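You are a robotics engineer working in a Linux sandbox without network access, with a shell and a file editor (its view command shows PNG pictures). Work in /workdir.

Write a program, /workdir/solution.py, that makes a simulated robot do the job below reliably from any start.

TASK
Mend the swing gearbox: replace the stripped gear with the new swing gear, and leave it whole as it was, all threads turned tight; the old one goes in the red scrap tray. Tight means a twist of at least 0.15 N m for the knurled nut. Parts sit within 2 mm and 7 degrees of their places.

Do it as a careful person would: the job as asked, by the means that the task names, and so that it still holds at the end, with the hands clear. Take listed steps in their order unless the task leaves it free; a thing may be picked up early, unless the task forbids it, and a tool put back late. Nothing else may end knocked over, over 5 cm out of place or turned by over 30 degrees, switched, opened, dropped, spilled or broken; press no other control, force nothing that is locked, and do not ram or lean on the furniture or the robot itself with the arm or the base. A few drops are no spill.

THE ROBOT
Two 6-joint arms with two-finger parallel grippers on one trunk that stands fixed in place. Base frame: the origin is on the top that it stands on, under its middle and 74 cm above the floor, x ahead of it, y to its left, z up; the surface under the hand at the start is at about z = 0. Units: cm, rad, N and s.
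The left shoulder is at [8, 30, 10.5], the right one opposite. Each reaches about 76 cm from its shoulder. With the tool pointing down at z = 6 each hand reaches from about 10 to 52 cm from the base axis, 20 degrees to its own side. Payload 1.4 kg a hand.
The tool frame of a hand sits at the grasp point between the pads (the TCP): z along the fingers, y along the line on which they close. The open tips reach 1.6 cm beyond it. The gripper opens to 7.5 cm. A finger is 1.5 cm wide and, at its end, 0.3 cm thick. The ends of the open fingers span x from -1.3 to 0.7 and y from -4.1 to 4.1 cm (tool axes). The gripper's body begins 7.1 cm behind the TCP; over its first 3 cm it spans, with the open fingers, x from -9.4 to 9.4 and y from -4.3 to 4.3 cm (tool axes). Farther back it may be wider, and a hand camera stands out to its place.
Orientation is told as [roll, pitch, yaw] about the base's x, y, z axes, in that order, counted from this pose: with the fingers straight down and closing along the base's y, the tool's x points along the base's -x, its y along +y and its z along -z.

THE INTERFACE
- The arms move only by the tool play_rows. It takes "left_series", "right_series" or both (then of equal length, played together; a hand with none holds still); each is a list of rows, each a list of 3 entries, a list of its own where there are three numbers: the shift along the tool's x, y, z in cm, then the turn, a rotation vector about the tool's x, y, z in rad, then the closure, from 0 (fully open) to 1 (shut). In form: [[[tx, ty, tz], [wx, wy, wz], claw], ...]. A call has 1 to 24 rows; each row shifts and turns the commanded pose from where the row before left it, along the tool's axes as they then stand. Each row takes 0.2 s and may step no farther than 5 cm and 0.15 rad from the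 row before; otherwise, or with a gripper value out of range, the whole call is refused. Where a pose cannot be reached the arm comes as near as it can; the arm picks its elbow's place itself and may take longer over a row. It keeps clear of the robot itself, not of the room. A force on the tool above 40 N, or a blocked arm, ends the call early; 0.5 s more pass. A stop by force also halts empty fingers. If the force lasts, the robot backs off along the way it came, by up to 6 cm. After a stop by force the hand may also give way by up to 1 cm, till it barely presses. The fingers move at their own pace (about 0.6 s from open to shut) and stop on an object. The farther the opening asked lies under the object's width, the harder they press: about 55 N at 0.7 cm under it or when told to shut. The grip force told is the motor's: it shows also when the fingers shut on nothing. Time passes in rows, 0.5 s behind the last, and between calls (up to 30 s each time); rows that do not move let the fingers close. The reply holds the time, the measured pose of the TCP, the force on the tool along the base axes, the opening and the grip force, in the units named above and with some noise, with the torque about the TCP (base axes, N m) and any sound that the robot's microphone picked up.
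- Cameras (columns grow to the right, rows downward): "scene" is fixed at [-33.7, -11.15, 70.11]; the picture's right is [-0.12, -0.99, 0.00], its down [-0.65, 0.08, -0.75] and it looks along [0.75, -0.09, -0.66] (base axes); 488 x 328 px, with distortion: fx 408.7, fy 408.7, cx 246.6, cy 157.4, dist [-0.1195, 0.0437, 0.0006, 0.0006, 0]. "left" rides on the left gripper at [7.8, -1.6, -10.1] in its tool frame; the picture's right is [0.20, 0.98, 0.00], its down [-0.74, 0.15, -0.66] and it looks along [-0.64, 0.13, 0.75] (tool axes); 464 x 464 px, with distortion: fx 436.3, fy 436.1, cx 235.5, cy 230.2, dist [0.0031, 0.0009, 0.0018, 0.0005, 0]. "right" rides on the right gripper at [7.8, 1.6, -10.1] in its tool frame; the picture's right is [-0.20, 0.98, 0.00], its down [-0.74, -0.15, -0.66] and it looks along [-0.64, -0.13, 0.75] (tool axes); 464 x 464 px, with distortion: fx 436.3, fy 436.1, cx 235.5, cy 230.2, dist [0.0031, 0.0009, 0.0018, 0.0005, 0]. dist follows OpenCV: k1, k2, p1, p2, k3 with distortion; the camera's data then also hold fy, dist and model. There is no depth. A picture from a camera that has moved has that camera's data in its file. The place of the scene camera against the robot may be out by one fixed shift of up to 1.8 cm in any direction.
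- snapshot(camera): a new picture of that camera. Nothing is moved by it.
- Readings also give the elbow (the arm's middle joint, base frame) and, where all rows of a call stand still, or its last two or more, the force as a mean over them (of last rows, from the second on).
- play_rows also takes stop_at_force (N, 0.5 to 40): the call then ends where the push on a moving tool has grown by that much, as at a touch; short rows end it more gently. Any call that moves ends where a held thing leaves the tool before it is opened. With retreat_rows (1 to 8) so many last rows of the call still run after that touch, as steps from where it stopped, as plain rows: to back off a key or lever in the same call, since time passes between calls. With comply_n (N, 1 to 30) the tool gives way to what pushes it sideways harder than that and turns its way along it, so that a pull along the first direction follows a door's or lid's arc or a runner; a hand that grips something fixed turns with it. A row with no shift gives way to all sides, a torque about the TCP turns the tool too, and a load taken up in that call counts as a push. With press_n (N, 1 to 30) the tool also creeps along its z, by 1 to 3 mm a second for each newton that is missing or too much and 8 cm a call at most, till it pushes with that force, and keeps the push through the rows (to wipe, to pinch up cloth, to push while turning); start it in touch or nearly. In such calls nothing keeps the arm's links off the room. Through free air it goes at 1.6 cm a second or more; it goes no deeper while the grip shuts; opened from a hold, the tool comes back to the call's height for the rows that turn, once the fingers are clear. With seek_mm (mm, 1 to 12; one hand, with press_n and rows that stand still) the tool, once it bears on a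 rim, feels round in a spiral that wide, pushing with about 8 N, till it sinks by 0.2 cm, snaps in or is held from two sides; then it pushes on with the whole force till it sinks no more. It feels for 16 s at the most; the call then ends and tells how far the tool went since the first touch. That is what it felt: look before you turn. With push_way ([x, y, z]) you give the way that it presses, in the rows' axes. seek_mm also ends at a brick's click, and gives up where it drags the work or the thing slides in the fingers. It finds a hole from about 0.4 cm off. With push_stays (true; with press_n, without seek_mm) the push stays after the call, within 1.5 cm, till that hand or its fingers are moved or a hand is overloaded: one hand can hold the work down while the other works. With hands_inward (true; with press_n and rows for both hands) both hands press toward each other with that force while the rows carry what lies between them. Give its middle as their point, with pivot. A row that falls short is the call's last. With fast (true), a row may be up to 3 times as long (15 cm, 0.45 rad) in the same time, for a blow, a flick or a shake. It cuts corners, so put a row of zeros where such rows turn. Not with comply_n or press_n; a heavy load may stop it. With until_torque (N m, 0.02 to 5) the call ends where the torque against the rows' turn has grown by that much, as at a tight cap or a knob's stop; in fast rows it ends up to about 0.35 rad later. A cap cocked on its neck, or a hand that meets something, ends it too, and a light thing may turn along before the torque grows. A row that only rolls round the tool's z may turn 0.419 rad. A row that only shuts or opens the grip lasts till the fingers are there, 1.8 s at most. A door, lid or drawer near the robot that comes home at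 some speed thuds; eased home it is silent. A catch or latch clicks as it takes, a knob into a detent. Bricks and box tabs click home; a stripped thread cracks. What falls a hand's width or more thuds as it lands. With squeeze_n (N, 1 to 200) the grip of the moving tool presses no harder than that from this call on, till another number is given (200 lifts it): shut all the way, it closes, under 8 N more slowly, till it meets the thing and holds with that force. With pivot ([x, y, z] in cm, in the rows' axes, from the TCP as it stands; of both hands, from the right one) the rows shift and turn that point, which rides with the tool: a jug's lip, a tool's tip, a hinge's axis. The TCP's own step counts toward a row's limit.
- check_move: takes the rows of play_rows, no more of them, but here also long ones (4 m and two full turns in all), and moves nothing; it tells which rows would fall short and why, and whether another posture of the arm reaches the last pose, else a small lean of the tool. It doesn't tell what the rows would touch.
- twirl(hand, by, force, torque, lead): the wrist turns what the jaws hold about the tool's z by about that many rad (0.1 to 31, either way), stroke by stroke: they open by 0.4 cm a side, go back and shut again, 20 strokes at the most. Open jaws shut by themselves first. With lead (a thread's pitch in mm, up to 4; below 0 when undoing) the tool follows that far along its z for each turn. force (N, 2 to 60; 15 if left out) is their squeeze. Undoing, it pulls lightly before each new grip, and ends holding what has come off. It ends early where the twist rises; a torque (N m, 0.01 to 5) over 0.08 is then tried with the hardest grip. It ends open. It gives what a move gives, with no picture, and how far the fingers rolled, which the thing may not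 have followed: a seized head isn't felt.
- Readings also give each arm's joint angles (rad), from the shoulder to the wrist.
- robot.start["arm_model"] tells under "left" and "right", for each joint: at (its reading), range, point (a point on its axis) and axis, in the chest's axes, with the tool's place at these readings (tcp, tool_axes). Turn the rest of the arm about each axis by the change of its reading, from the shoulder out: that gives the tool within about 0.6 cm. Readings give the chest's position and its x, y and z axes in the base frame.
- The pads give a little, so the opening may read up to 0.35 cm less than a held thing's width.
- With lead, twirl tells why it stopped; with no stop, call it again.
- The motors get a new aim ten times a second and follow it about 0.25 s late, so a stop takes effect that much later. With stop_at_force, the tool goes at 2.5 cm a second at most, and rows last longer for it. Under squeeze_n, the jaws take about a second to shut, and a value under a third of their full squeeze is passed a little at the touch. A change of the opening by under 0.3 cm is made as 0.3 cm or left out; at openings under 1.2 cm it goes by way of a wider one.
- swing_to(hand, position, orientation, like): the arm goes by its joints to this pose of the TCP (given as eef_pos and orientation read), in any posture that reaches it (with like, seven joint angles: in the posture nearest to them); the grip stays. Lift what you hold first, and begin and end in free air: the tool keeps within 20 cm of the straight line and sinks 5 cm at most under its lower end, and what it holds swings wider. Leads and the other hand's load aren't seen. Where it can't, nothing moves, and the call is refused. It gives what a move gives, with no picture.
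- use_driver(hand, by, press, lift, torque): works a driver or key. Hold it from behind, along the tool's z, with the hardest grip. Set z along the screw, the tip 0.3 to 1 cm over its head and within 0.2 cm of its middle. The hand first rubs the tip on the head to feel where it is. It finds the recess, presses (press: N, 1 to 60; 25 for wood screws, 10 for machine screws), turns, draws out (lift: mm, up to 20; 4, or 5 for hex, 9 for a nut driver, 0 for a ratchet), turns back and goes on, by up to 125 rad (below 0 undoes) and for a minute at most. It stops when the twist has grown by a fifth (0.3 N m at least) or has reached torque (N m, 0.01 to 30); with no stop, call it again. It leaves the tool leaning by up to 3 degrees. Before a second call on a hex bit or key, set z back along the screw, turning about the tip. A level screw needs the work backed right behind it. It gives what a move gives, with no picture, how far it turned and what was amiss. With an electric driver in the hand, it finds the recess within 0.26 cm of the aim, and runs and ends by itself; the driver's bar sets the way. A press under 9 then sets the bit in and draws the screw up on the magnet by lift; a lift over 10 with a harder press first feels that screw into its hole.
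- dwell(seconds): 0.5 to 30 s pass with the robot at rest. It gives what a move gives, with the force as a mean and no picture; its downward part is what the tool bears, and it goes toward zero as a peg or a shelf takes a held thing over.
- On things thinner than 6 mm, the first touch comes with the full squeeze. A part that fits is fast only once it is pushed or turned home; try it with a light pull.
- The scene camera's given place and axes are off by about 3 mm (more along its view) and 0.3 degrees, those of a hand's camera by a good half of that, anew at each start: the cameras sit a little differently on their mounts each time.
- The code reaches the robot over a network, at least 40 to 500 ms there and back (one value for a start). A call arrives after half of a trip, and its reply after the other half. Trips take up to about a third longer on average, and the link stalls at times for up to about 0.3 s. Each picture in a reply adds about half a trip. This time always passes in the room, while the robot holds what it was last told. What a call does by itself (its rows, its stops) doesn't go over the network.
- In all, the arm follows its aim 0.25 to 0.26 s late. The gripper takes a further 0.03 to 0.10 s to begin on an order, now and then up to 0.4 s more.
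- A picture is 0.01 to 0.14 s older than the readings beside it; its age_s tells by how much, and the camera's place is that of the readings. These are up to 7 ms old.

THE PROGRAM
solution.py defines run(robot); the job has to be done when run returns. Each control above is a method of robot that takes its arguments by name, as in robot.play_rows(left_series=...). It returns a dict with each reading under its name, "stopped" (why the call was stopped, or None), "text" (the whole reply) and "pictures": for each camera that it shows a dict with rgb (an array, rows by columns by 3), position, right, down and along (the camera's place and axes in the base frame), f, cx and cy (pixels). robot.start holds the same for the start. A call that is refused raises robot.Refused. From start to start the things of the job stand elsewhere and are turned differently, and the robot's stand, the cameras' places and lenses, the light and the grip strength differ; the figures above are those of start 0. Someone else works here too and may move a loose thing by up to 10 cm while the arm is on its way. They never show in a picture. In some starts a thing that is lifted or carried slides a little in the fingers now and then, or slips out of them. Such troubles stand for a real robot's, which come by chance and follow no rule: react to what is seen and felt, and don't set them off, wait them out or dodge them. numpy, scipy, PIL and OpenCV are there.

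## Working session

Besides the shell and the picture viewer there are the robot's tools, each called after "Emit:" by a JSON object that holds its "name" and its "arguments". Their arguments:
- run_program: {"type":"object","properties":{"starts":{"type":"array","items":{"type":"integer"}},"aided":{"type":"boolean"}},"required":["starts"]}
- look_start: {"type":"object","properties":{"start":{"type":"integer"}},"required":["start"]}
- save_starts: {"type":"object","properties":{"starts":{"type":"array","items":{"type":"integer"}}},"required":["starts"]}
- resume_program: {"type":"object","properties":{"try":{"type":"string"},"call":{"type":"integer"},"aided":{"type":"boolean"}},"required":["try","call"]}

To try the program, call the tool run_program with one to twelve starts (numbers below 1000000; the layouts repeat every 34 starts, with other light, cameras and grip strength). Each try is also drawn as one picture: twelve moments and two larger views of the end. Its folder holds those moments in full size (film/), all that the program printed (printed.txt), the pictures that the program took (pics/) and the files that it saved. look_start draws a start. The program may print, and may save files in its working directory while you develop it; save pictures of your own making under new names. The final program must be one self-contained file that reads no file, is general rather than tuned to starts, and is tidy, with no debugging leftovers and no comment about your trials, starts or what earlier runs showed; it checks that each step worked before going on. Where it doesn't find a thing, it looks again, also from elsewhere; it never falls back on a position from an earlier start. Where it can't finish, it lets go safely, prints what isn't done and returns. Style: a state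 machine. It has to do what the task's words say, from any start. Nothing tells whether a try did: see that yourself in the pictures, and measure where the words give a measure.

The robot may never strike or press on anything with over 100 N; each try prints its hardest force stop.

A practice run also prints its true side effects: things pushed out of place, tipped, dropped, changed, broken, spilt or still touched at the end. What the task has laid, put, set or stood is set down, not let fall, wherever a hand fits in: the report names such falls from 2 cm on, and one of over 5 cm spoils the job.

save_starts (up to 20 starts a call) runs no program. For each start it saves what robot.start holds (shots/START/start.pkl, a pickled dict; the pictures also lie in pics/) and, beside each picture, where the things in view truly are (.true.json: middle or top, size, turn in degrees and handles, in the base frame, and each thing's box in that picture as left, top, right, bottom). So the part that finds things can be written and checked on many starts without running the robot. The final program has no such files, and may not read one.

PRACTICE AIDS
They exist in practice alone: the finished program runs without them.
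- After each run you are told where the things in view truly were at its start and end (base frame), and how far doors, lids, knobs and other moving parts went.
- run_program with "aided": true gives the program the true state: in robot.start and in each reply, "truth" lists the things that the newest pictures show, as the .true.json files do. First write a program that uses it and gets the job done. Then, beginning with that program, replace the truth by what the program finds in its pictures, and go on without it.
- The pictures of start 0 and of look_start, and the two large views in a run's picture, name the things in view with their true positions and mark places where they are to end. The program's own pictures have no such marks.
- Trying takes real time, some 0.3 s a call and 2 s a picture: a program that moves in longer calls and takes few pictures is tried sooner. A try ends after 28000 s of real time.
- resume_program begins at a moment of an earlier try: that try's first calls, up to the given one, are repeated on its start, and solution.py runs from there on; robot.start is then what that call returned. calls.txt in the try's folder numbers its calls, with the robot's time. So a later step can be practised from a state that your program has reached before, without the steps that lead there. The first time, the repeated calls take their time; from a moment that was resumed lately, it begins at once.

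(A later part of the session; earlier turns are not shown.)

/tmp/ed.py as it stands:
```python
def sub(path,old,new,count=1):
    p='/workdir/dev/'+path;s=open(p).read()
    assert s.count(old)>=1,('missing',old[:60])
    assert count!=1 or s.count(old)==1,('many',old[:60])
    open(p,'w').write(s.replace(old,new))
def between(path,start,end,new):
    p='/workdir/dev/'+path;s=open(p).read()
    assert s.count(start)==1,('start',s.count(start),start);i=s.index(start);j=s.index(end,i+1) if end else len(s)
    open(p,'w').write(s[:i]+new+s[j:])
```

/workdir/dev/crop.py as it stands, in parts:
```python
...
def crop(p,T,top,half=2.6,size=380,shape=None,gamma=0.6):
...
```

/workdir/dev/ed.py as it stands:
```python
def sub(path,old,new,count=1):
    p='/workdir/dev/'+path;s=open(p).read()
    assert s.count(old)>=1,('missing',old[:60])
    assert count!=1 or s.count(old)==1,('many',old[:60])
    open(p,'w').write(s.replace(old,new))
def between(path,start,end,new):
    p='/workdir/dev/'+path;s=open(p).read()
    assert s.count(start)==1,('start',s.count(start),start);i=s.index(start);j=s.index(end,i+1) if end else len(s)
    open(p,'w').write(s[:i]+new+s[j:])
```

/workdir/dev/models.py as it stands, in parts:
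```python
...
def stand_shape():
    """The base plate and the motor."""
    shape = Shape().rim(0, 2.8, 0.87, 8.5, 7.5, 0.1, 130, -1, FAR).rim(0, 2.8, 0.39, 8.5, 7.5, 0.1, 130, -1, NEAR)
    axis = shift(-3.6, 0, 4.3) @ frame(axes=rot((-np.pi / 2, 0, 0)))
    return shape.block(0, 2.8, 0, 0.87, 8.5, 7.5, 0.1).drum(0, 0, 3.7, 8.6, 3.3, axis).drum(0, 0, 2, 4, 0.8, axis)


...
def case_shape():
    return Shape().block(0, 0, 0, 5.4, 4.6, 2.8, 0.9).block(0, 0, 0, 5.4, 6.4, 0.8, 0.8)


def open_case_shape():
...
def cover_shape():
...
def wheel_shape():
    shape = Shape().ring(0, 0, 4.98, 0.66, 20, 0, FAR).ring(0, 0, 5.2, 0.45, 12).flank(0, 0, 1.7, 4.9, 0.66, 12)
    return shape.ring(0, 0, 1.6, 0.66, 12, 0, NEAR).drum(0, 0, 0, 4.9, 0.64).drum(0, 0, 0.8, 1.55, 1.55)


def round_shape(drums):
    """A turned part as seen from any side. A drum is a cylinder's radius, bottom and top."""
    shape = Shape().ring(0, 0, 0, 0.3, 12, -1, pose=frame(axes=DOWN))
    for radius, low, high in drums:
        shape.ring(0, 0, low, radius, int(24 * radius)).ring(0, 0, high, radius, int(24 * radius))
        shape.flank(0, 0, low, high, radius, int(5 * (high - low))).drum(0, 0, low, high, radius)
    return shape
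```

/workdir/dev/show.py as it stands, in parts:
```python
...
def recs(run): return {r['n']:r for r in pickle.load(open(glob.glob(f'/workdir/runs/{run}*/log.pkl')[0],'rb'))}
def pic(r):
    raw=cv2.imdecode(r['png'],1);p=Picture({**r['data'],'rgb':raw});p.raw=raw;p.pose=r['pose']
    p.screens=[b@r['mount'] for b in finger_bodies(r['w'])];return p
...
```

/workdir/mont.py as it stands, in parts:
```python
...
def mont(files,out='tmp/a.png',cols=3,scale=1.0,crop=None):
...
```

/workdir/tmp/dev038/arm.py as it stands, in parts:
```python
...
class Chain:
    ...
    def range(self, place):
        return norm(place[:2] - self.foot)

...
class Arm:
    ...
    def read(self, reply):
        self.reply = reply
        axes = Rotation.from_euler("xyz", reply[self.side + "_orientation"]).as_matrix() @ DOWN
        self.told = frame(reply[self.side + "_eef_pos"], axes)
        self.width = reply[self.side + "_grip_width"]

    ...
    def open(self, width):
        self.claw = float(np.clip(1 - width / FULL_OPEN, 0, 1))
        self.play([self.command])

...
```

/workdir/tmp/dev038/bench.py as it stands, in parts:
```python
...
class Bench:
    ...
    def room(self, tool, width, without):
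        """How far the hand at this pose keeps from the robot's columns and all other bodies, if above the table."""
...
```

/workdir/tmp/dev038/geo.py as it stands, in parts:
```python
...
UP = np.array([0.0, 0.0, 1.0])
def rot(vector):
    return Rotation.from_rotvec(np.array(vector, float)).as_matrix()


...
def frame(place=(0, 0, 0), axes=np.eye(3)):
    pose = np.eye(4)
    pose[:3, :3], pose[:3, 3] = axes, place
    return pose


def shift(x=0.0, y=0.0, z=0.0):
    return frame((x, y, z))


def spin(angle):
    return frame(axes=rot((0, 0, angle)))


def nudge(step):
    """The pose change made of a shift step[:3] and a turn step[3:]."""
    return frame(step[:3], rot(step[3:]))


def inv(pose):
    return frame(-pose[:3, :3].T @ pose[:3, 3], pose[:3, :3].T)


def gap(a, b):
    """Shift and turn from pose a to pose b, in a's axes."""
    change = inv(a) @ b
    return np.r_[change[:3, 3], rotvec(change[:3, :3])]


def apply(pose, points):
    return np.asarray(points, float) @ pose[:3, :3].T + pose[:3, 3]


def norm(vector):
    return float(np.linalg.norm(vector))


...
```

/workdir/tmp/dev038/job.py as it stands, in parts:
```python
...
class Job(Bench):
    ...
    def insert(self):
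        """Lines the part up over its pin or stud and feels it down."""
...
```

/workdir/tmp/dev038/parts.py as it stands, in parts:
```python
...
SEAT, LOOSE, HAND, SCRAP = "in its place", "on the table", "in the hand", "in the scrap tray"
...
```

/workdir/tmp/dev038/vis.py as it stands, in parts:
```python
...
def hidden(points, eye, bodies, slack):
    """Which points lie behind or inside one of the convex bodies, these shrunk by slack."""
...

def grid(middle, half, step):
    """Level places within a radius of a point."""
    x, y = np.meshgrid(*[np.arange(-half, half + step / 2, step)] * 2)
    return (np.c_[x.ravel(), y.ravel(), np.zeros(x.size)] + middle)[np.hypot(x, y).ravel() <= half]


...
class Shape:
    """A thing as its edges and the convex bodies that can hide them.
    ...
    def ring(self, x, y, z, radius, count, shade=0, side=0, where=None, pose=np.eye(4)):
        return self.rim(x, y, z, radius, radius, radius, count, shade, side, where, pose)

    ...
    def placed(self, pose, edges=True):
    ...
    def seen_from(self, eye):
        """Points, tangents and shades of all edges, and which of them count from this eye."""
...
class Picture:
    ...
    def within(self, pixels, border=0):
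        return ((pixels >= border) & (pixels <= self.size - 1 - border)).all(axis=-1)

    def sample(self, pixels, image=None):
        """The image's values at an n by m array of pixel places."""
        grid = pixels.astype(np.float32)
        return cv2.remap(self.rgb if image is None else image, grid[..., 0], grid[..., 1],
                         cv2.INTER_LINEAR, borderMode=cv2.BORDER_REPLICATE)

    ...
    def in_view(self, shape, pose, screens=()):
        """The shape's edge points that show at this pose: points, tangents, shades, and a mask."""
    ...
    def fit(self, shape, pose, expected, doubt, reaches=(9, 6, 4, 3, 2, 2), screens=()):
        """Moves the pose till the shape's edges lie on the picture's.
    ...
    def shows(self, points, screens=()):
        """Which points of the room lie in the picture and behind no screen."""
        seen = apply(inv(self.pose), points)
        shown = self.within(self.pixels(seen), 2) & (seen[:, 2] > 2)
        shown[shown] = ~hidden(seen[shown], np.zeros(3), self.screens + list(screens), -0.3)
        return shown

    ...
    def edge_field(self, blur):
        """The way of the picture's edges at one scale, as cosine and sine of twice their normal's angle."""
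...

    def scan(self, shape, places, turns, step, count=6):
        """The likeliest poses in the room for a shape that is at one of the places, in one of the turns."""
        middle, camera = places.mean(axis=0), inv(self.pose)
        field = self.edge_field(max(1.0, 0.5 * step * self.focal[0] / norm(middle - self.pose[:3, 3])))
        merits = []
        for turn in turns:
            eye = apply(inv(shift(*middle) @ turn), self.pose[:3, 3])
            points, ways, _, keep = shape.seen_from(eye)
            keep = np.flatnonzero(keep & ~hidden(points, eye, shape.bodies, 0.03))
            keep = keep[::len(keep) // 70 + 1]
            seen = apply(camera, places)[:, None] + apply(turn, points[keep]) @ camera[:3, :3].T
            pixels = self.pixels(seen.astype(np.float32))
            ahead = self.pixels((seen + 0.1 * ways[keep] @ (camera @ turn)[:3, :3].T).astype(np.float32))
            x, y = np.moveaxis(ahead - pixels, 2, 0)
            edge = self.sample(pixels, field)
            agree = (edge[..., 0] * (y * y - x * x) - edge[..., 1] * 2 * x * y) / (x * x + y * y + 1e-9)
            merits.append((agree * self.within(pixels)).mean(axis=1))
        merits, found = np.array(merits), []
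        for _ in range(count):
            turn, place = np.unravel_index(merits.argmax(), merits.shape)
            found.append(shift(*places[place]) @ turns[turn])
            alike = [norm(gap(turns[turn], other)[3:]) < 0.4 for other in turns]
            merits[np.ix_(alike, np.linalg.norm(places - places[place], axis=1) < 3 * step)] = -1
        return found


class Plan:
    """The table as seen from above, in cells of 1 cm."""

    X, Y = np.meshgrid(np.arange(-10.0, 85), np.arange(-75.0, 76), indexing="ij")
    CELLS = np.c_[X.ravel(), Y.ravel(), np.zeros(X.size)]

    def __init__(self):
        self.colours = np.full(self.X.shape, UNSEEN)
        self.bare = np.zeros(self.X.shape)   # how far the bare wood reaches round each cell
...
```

View /workdir/tmp/a.png

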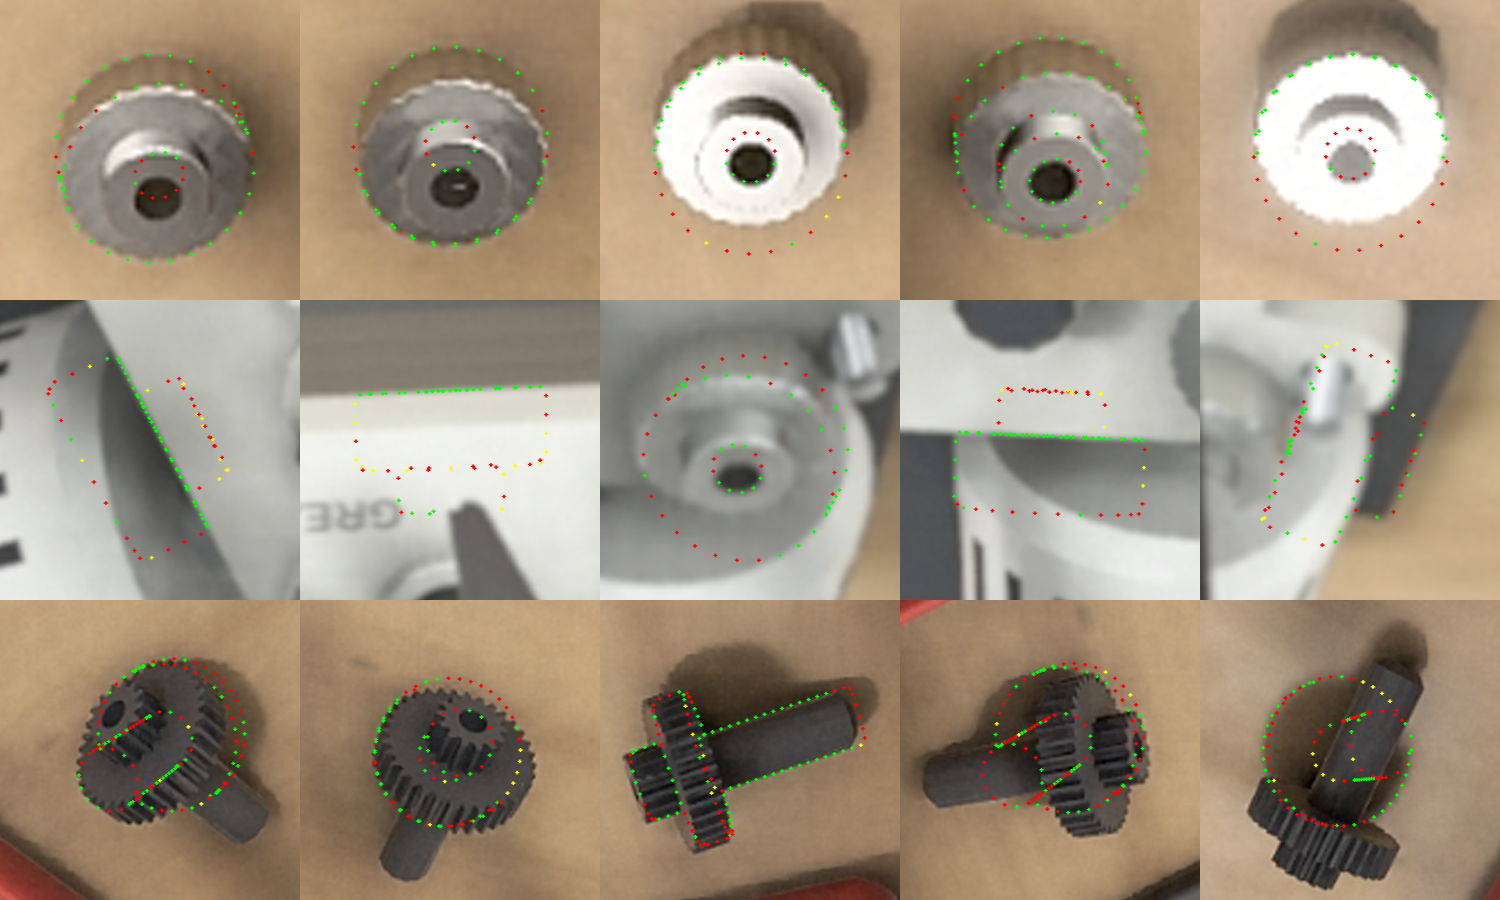

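```bash
cd /workdir && python3 - <<'E'
import sys;sys.path.insert(0,'dev')
from ed import *
between('vis.py','    def scan(self, shape, places, turns, step, count=6):','class Plan:','''    def merits(self, shape, places, turns, step):
        """How well the edges agree with a shape at each of these turns (rows) and places (columns) of the room."""
        middle, camera = places.mean(axis=0), inv(self.pose)
        field = self.edge_field(max(1.0, 0.5 * step * self.focal[0] / norm(middle - self.pose[:3, 3])))
        merits = []
        for turn in turns:
            eye = apply(inv(shift(*middle) @ turn), self.pose[:3, 3])
            points, ways, _, keep = shape.seen_from(eye)
            keep = np.flatnonzero(keep & ~hidden(points, eye, shape.bodies, 0.03))
            keep = keep[::len(keep) // 70 + 1]
            seen = apply(camera, places)[:, None] + apply(turn, points[keep]) @ camera[:3, :3].T
            pixels = self.pixels(seen.astype(np.float32))
            ahead = self.pixels((seen + 0.1 * ways[keep] @ (camera @ turn)[:3, :3].T).astype(np.float32))
            x, y = np.moveaxis(ahead - pixels, 2, 0)
            edge = self.sample(pixels, field)
            agree = (edge[..., 0] * (y * y - x * x) - edge[..., 1] * 2 * x * y) / (x * x + y * y + 1e-9)
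            merits.append((agree * self.within(pixels)).mean(axis=1))
        return np.array(merits)

    def scan(self, shape, places, turns, step, count=6):
        """The likeliest poses in the room for a shape that is at one of the places, in one of the turns."""
        return peaks(self.merits(shape, places, turns, step), places, turns, step, count)


def peaks(merits, places, turns, step, count):
    """The poses of the highest merits that are unlike each other."""
    found = []
    for _ in range(count):
        turn, place = np.unravel_index(merits.argmax(), merits.shape)
        found.append(shift(*places[place]) @ turns[turn])
        alike = [norm(gap(turns[turn], other)[3:]) < 0.4 for other in turns]
        merits[np.ix_(alike, np.linalg.norm(places - places[place], axis=1) < 3 * step)] = -np.inf
    return found


def fit_all(pictures, shape, pose):
    """Fits one pose in the room to several pictures. Returns it, its share, and the number of edge points seen."""
    for doubt, reaches in ((0.3, (7, 5, 3)), (0.2, (5, 3)), (0.15, (4, 3)), (0.08, (3, 2, 2))):
        steps, shares, counts = [], [], []
        for picture in pictures:
            expected = inv(picture.pose) @ pose
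            seen, share = picture.fit(shape, expected, expected, [doubt] * 3 + [doubt / 5] * 3, reaches)
            steps.append(gap(expected, seen))
            shares.append(share)
            counts.append(len(picture.in_view(shape, seen)[0]) + 1e-6)
        pose = pose @ nudge(np.average(steps, axis=0, weights=np.multiply(shares, counts) + 1e-6))
    return pose, np.average(shares, weights=counts), sum(counts)


''')
sub('vis.py','''def grid(middle, half, step):''','''def floor(places, bodies):
    """The places set onto the highest of the convex bodies that is under each, or onto the table."""
    heights = np.zeros(len(places))
    for planes in bodies:
        level, tops = places[:, :2] @ planes[:, :2].T + planes[:, 3], planes[:, 2] > 0.01
        top = (-level[:, tops] / planes[tops, 2]).min(axis=1)
        heights = np.maximum(heights, top * ((level + np.outer(top, planes[:, 2])).max(axis=1) < 0.01))
    return np.c_[places[:, :2], heights]


def grid(middle, half, step):''')
E
cat > tmp/t_find.py <<'E'
import sys,time;sys.path.insert(0,'/workdir/dev');sys.path.insert(0,'/workdir')
from show import *
from crop import crop
def low(drums,T): return min(T[2,3]+z*T[2,2]-r*norm(T[:2,2]) for r,*e in drums for z in e)
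def turns(drums,top,tilts):
    out=[]
    for t in np.radians(tilts):
        T=frame(axes=rot((0,t,0)))@shift(z=-top/2);T=shift(z=-low(drums,T))@T
        out+=[spin(w)@T for w in np.linspace(0,2*np.pi,max(1,round(np.sin(t)*8*(top+0.5))),endpoint=False)]
    return out
ND=((1.13,.53,1.4),(.63,0,.53));WD=((.66,1.6,5.1),(1.72,.9,1.6),(.82,0,.9))
nut=(round_shape(ND).ring(0,0,1.4,.29,12),1.4,turns(ND,1.4,(0,46,90,180)))
wheel=(round_shape(WD),5.2,turns(WD,5.2,(0,44,107)))
def boxof(R,ns):
    for n in sorted(R,key=lambda m:abs(m-ns[0])):
        f=[f for f in R[n]['fits'] if f[0]=='box']
        if f:
            shut=any(q[0]=='cover' and q[1]==SEAT for q in f[0][2]);S=[stand_shape(),case_shape() if shut else open_case_shape()]
            if shut: S+=[cover_shape().placed(shift(z=5.4)),wheel_shape().placed(shift(-1.4,0,3))]
            return Shape(*S).placed(R[n]['pose']@f[0][1]).bodies
CASES=(('039',(400,402,404,407,410),(26.2,-26.6,0.7),nut),('039',(435,437,439,442,445),(39.1,-29,0.7),nut),('038_start159',(279,285,288,296,300),(30.3,-8.6,7),nut),('039',(469,471,473,476,479),(46.9,-16.4,1.3),wheel))
if __name__=='__main__':
    ims=[]
    for run,ns,c,(sh,top,tn) in CASES:
        R=recs(run);P=[pic(R[n]) for n in ns];B=boxof(R,ns);t=time.time()
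        pl=floor(grid(np.array(c),7,0.3),B);m=0
        for p in P:
            p.screens+=[b@p.pose for b in B];vis=p.shows(pl+UP)
            m=m+(p.merits(sh,pl,tn,0.4)-0.05)*vis
        t1=time.time()-t
        res=[fit_all(P,sh,pose) for pose in peaks(m,pl,tn,0.3,10)]
        print(run,len(tn),'%.1f %.1fs'%(t1,time.time()-t))
        for s,q,n in res: print('   %.2f %3d %s %.0f'%(q,n,(apply(s,(0,0,top/2))-c).round(1),np.degrees(np.arccos(s[2,2]))))
        res.sort(key=lambda r:-(r[1]-0.3)*r[2])
        for p in P: ims.append(crop(p,inv(p.pose)@res[0][0],top,1.8 if top<2 else 3.4,260,sh,0.8))
    mont(ims,out='tmp/a.png',cols=5)
E
python3 tmp/t_find.py
```

```text
039 28 1.7 3.1s
   0.51 309 [-0.8  0.2 -0.2] 0
   0.75 450 [-0.8  0.4 -0.1] 180
   0.38 324 [-0.7  0.2  0.2] 46
   0.39 332 [-0.8  0.1  0.2] 46
   0.38 340 [-0.9  0.2  0.2] 46
   0.38 345 [-1.   0.5  0.2] 46
   0.40 328 [-0.7  0.5  0.2] 46
   0.34 331 [-0.5  0.3  0.2] 46
   0.34 345 [-1.3  0.2  0.1] 46
   0.34 333 [-1.   0.3  0.3] 46
039 28 1.9 3.4s
   0.52 310 [-0.8  0.4 -0.1] 0
   0.76 447 [-0.8  0.5 -0. ] 180
   0.36 337 [-0.9  0.3  0.2] 46
   0.36 329 [-0.7  0.4  0.2] 46
   0.38 332 [-0.7  0.2  0.2] 46
   0.38 346 [-1.   0.4  0.2] 46
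   0.38 331 [-0.7  0.5  0.2] 46
   0.39 328 [-0.6  0.3  0.2] 46
   0.38 331 [-0.6  0.6  0.2] 46
   0.37 343 [-1.   0.6  0.2] 46
038_start159 28 1.8 3.1s
   0.26 182 [ 3.   6.  -5.9] 90
   0.20 233 [ 2.6  5.5 -5.3] 46
   0.15 288 [ 0.2  4.4 -5.2] 46
   0.14 256 [ 0.9  5.2 -6.1] 46
   0.20 158 [ 2.7  5.2 -5. ] 90
   0.18 218 [ 2.9  6.1 -6.1] 46
   0.28 216 [-1.2  3.4 -5. ] 91
   0.17 210 [ 1.7  5.6 -5.9] 90
   0.17 261 [ 1.4  5.  -4.9] 90
   0.18 210 [ 3.4  5.8 -5.4] 46
039 77 6.2 8.5s
   0.62 699 [-1.   0.6  0. ] 107
   0.35 606 [-1.6 -0.1  1.3] 1
   0.35 645 [-1.3  0.6  1.2] 44
   0.33 626 [-2.5 -0.7  1.1] 44
   0.34 692 [-0.4 -0.1  0.1] 106
   0.35 646 [-0.9  0.1  1.1] 43
   0.38 637 [-1.6  0.5  1.1] 43
   0.38 642 [-0.7 -0.2  1.1] 45
   0.25 570 [ 4.4 -2.5  1.1] 42
   0.24 673 [ 4.2 -1.3  0. ] 108
```

View /workdir/tmp/a.png

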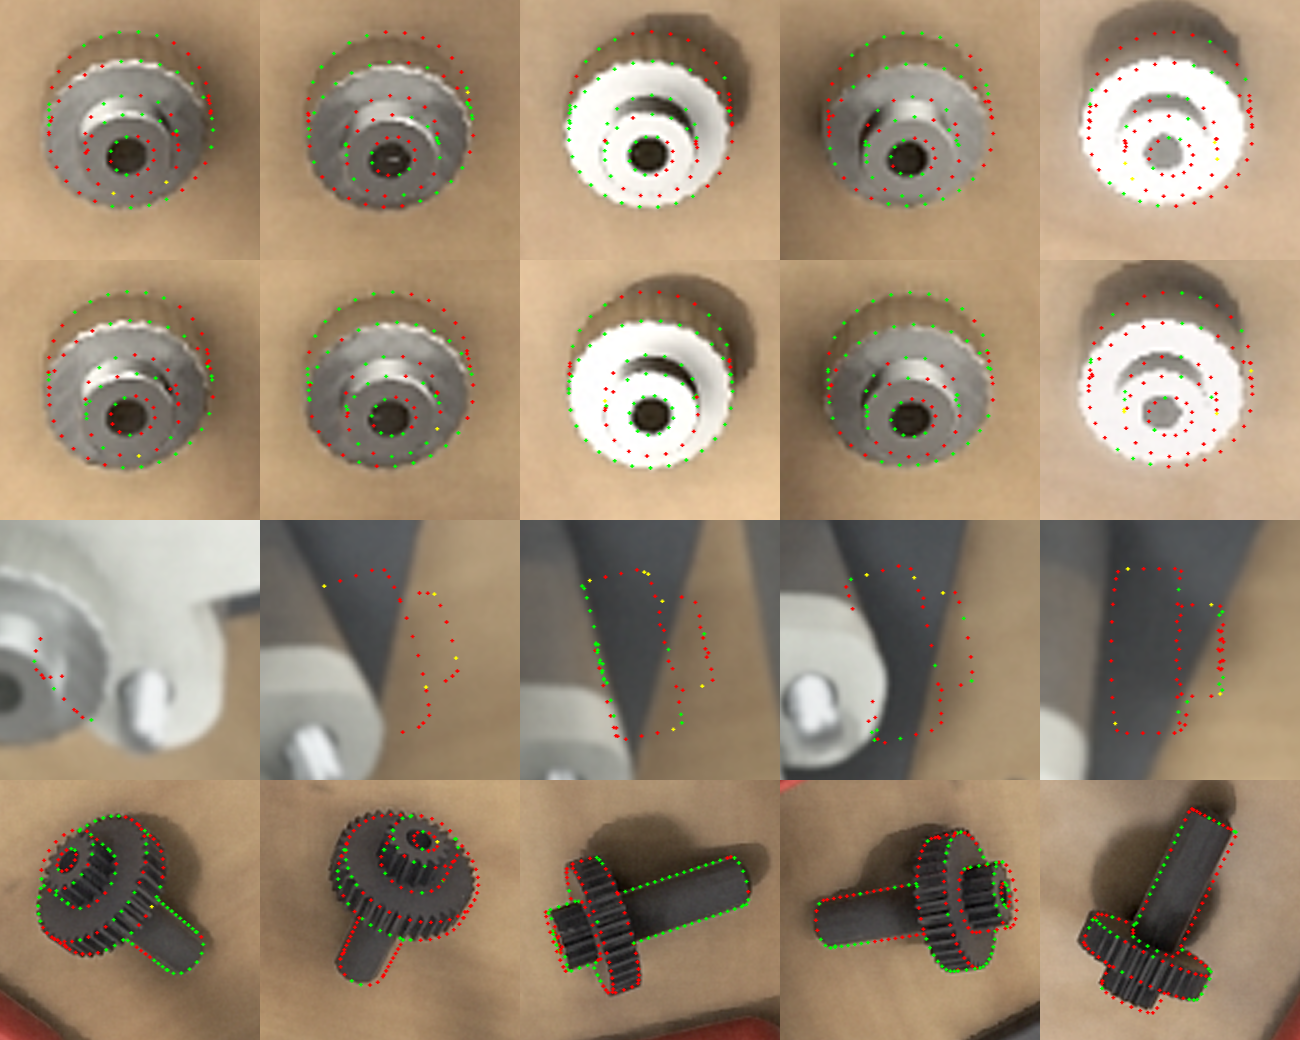

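```bash
cd /workdir && grep -n "LOST" -A14 runs/031_start113/log.txt | grep "#" | head; cat > tmp/t_f2.py <<'E'
import sys;sys.path.insert(0,'/workdir/tmp')
from t_find import *
run,ns,c,(sh,top,tn)=CASES[2]
R=recs(run);P=[pic(R[n]) for n in ns];B=boxof(R,ns)
pl=floor(grid(np.array(c),7,0.3),B);M=[];V=[]
for p in P:
    p.screens+=[b@p.pose for b in B];V.append(p.shows(pl+UP));M.append(p.merits(sh,pl,tn,0.4))
M=np.array(M);V=np.array(V);m=((M-0.05)*V[:,None]).sum(0)
near=np.linalg.norm(pl[:,:2]-c[:2],axis=1)<1.5
for k in (0,len(tn)-1):
    i=np.flatnonzero(near)[m[k,near].argmax()];print(k,pl[i],m[k,i],M[:,k,i],V[:,i],'rank',(m>m[k,i]).sum(),m.max())
    s,q,n=fit_all(P,sh,shift(*pl[i])@tn[k]);print(q,n,s[:3,3])
for k in (0,len(tn)-1): print(k,(m[k]>m[k,i]).sum())
img=np.zeros((3,50,50));ij=np.round((pl[:,:2]-c[:2]+7)/0.3).astype(int)
for a,v in enumerate((m.max(0),m[-1],pl[:,2]/8)): img[a,ij[:,0],ij[:,1]]=v
cv2.imwrite('tmp/a.png',cv2.resize(np.clip(np.hstack(img)*200,0,255),None,fx=8,fy=8,interpolation=0))
E
python3 tmp/t_f2.py
```

```text
179-  #149 box 0.87/194 d=[-0.04 -0.18 -0.14] [-0.4  0.1 -0.4] z=-0.09 tilt=0.3 
183-  #152 box 0.85/250 d=[ 0.02 -0.07  0.02] [-0.   0.1  0. ] z=-0.05 tilt=0.3 
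184-  #152 first nut table 0.00 [19.63  5.62 -0.01] [-0.  0.] 0
186-  #154 box 0.83/256 d=[-0.12  0.19  0.03] [ 0.1 -0.   0.2] z=-0.01 tilt=0.2 
187-  #154 first nut table 0.00 [19.75  5.59 -0.  ] [0. 0.] 0
0 [29.9  -8.4   0.86] 0.0 [0. 0. 0. 0. 0.] [False False False False False] rank 1464 0.40316584740837486
0.0 4.9999999999999996e-06 [29.9  -8.4   0.86]
27 [29.9  -8.4   0.86] 0.0 [0. 0. 0. 0. 0.] [False False False False False] rank 1464 0.40316584740837486
0.0 4.9999999999999996e-06 [29.9  -8.4   2.26]
0 64
27 53[ WARN:0@2.967] global loadsave.cpp:1063 imwrite_ Unsupported depth image for selected encoder is fallbacked to CV_8U.
```

View /workdir/tmp/a.png

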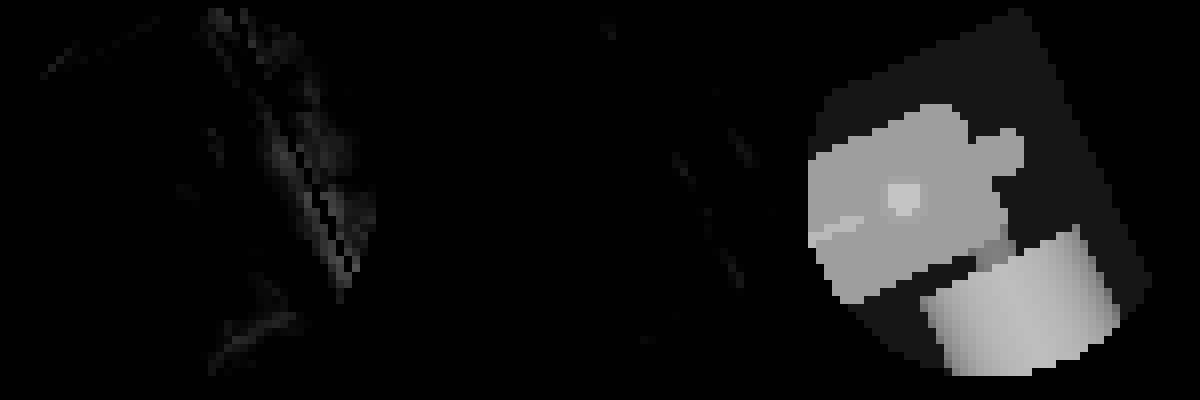

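```bash
cd /workdir && cat > tmp/t_f2.py <<'E'
import sys;sys.path.insert(0,'/workdir/tmp')
from t_find import *
for run,ns,c,(sh,top,tn) in CASES[2:3]+CASES[:1]:
  R=recs(run);P=[pic(R[n]) for n in ns];B=boxof(R,ns)
  for p in P: p.screens+=[b@p.pose for b in B]
  for g,st in ((0.3,0.4),(0.25,0.25),(0.2,0.15),(0.15,0.1)):
    pl=floor(grid(np.array(c),7,g),B);M=[];V=[];t=time.time()
    for p in P: V.append(p.shows(pl+UP));M.append(p.merits(sh,pl,tn,st))
    M=np.array(M);V=np.array(V);m=((M-0.0)*V[:,None]).sum(0)
    near=(np.linalg.norm(pl[:,:2]-c[:2],axis=1)<1.5)&(abs(pl[:,2]+.7-c[2])<0.5)
    k=len(tn)-1
    i=np.flatnonzero(near)[m[k,near].argmax()];s,q,n=fit_all(P,sh,shift(*pl[i])@tn[k])
    print(g,st,'%.0fs'%(time.time()-t),pl[i],'%.2f'%m[k,i],M[:,k,i],V[:,i]*1,'rank',(m>m[k,i]).sum(),(m[k]>m[k,i]).sum(),'max %.2f'%m.max(),'fit %.2f'%q,int(n),s[:3,3])
E
python3 tmp/t_f2.py
```

```text
0.3 0.4 3s [30.5  -8.7   6.29] 0.14 [0.144 0.    0.    0.    0.   ] [1 0 1 1 0] rank 1570 56 max 0.60 fit 0.62 281 [30.431 -8.602  7.638]
0.25 0.25 3s [30.3  -8.6   6.29] 0.15 [0.151 0.    0.    0.    0.   ] [1 0 1 1 0] rank 890 26 max 0.46 fit 0.61 287 [30.397 -8.616  7.672]
0.2 0.15 4s [30.5  -8.6   6.29] 0.14 [0.145 0.    0.    0.    0.   ] [1 0 1 1 0] rank 416 1 max 0.32 fit 0.62 280 [30.441 -8.586  7.609]
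0.15 0.1 7s [30.5  -8.55  6.29] 0.11 [0.107 0.    0.    0.    0.   ] [1 0 1 1 0] rank 883 6 max 0.26 fit 0.61 280 [30.447 -8.579  7.597]
0.3 0.4 2s [ 25.5 -26.4   0. ] 2.18 [0.381 0.447 0.572 0.311 0.471] [1 1 1 1 1] rank 1 0 max 2.22 fit 0.75 450 [ 25.4   -26.237   1.317]
0.25 0.25 3s [ 25.45 -26.35   0.  ] 2.50 [0.474 0.496 0.633 0.463 0.437] [1 1 1 1 1] rank 0 0 max 2.50 fit 0.75 450 [ 25.4   -26.237   1.318]
0.2 0.15 4s [ 25.4 -26.2   0. ] 2.57 [0.366 0.548 0.62  0.47  0.565] [1 1 1 1 1] rank 0 0 max 2.57 fit 0.75 450 [ 25.397 -26.236   1.32 ]
0.15 0.1 7s [ 25.35 -26.25   0.  ] 2.48 [0.452 0.493 0.665 0.362 0.505] [1 1 1 1 1] rank 0 0 max 2.48 fit 0.75 449 [ 25.395 -26.236   1.322]
```

```bash
cd /workdir && python3 - <<'E'
import sys;sys.path.insert(0,'dev')
from ed import *
between('vis.py','def fit_all(','class Plan:','''def fit_all(pictures, shape, pose, bodies):
    """Fits one pose in the room to several pictures. Returns it, its share, and the number of edge points seen."""
    for doubt, reaches in ((0.3, (7, 5, 3)), (0.2, (5, 3)), (0.15, (4, 3)), (0.08, (3, 2, 2))):
        steps, shares, counts = [], [], []
        for picture in pictures:
            expected, screens = inv(picture.pose) @ pose, [planes @ picture.pose for planes in bodies]
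            seen, share = picture.fit(shape, expected, expected, [doubt] * 3 + [doubt / 5] * 3, reaches, screens)
            steps.append(gap(expected, seen))
            shares.append(share)
            counts.append(len(picture.in_view(shape, seen, screens)[0]) + 1e-6)
        pose = pose @ nudge(np.average(steps, axis=0, weights=np.multiply(shares, counts) + 1e-6))
    return pose, np.average(shares, weights=counts), sum(counts)


''')
s=open('tmp/t_find.py').read()
s=s.replace("p.screens+=[b@p.pose for b in B];vis=p.shows(pl+UP)","vis=p.shows(pl+UP,[b@p.pose for b in B])").replace("fit_all(P,sh,pose)","fit_all(P,sh,pose,B)").replace("tn,0.4)-0.05","tn,0.25)-0.0").replace("7,0.3),B","7,0.25),B").replace("for s,q,n in res: print","for s,q,n in res[:5]: print")
s=s.replace("('039',(435,437,439,442,445),(39.1,-29,0.7),nut)","('031_start113',(141,142,143,144,145,149,152,154,156),C113,nut)").replace("CASES=","C113=(19.6,5.6,0.7)\nCASES=").replace("R=recs(run);P=[pic(R[n]) for n in ns];","R=recs(run);ns=[n for n in ns if n in R][:5];P=[pic(R[n]) for n in ns];")
open('tmp/t_find.py','w').write(s)
E
python3 tmp/t_find.py; grep -n "LOST" -B4 -A4 runs/031_start113/log.txt | cut -c1-150
```

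```text
039 28 3.1 4.8s
   0.75 450 [-0.8  0.4 -0.1] 180
   0.51 309 [-0.8  0.2 -0.2] 0
   0.39 331 [-0.8  0.1  0.2] 46
   0.38 324 [-0.7  0.3  0.2] 46
   0.34 331 [-0.6  0.3  0.2] 46
031_start113 28 2.4 3.8s
   0.75 273 [-1.9  6.6  6.2] 0
   0.35 336 [-5.7  2.7  1.3] 90
   0.39 263 [-1.7  6.6  6.4] 46
   0.43 274 [-1.8  6.7  6.5] 46
   0.43 274 [-2.   6.4  6.4] 46
038_start159 28 2.3 3.5s
   0.40 243 [0.1 0.  0.1] 0
   0.29 219 [-1.4  3.1 -4.9] 90
   0.43 225 [0.2 0.2 0.2] 46
   0.28 269 [ 4.3 -1.2  1. ] 90
   0.17 231 [ 2.3 -5.   0.2] 48
039 77 8.2 10.0s
   0.62 699 [-1.   0.6  0. ] 107
   0.34 688 [-0.7  0.1  0.1] 106
   0.35 642 [-1.5  0.7  1.1] 44
   0.33 605 [-1.6 -0.2  1.3] 1
   0.36 626 [-2.5 -0.8  1.1] 45
170-    .141 l17  t=202.2 p=[20.07  4.27 12.78] s=[99.  3. -0.] e=[ -3.67 -14.88   6.94] F=[-1.  1. -0.] Mz=-0.02 w=0.0 g=29.8 stopped in row 4 (left 
171-TROUBLE the left arm was stopped: stopped in row 4 (left hand): the held thing left the tool; the commanded pose is now the measured one
172-== recover first nut (call 141, t=202.2)
173-    .142 l1  t=203.3 p=[20.12  4.31 12.78] s=[99.  3. -0.] e=[0.05 0.04 0.  ] F=[ 0. -0. -0.] Mz=0.01 w=7.48 g=0.1 
174:LOST
175-    .145 l1  t=206.3 p=[20.2   4.33 12.81] s=[99.  3. -0.] e=[0.13 0.06 0.03] F=[0. 0. 0.] Mz=0.0 w=3.08 g=0.0 
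176-    .146 l1  t=207.1 p=[20.21  4.35 12.81] s=[99.  3. -0.] e=[0.01 0.02 0.  ] F=[ 0.  1. -0.] Mz=0.0 w=3.08 g=0.2 
177-    .147 l2  t=208.1 p=[20.27  4.38 13.99] s=[99.  3. -0.] e=[ 0.07  0.02 -0.02] F=[ 1. -1. -1.] Mz=0.0 w=3.08 g=0.1 
178-    .148 l15  t=211.7 p=[17.15 11.97 14.14] s=[ 5.  3. -1.] e=[ 0.1  -0.11 -0.  ] F=[ 2. -1.  0.] Mz=-0.04 w=3.08 g=0.0 
```

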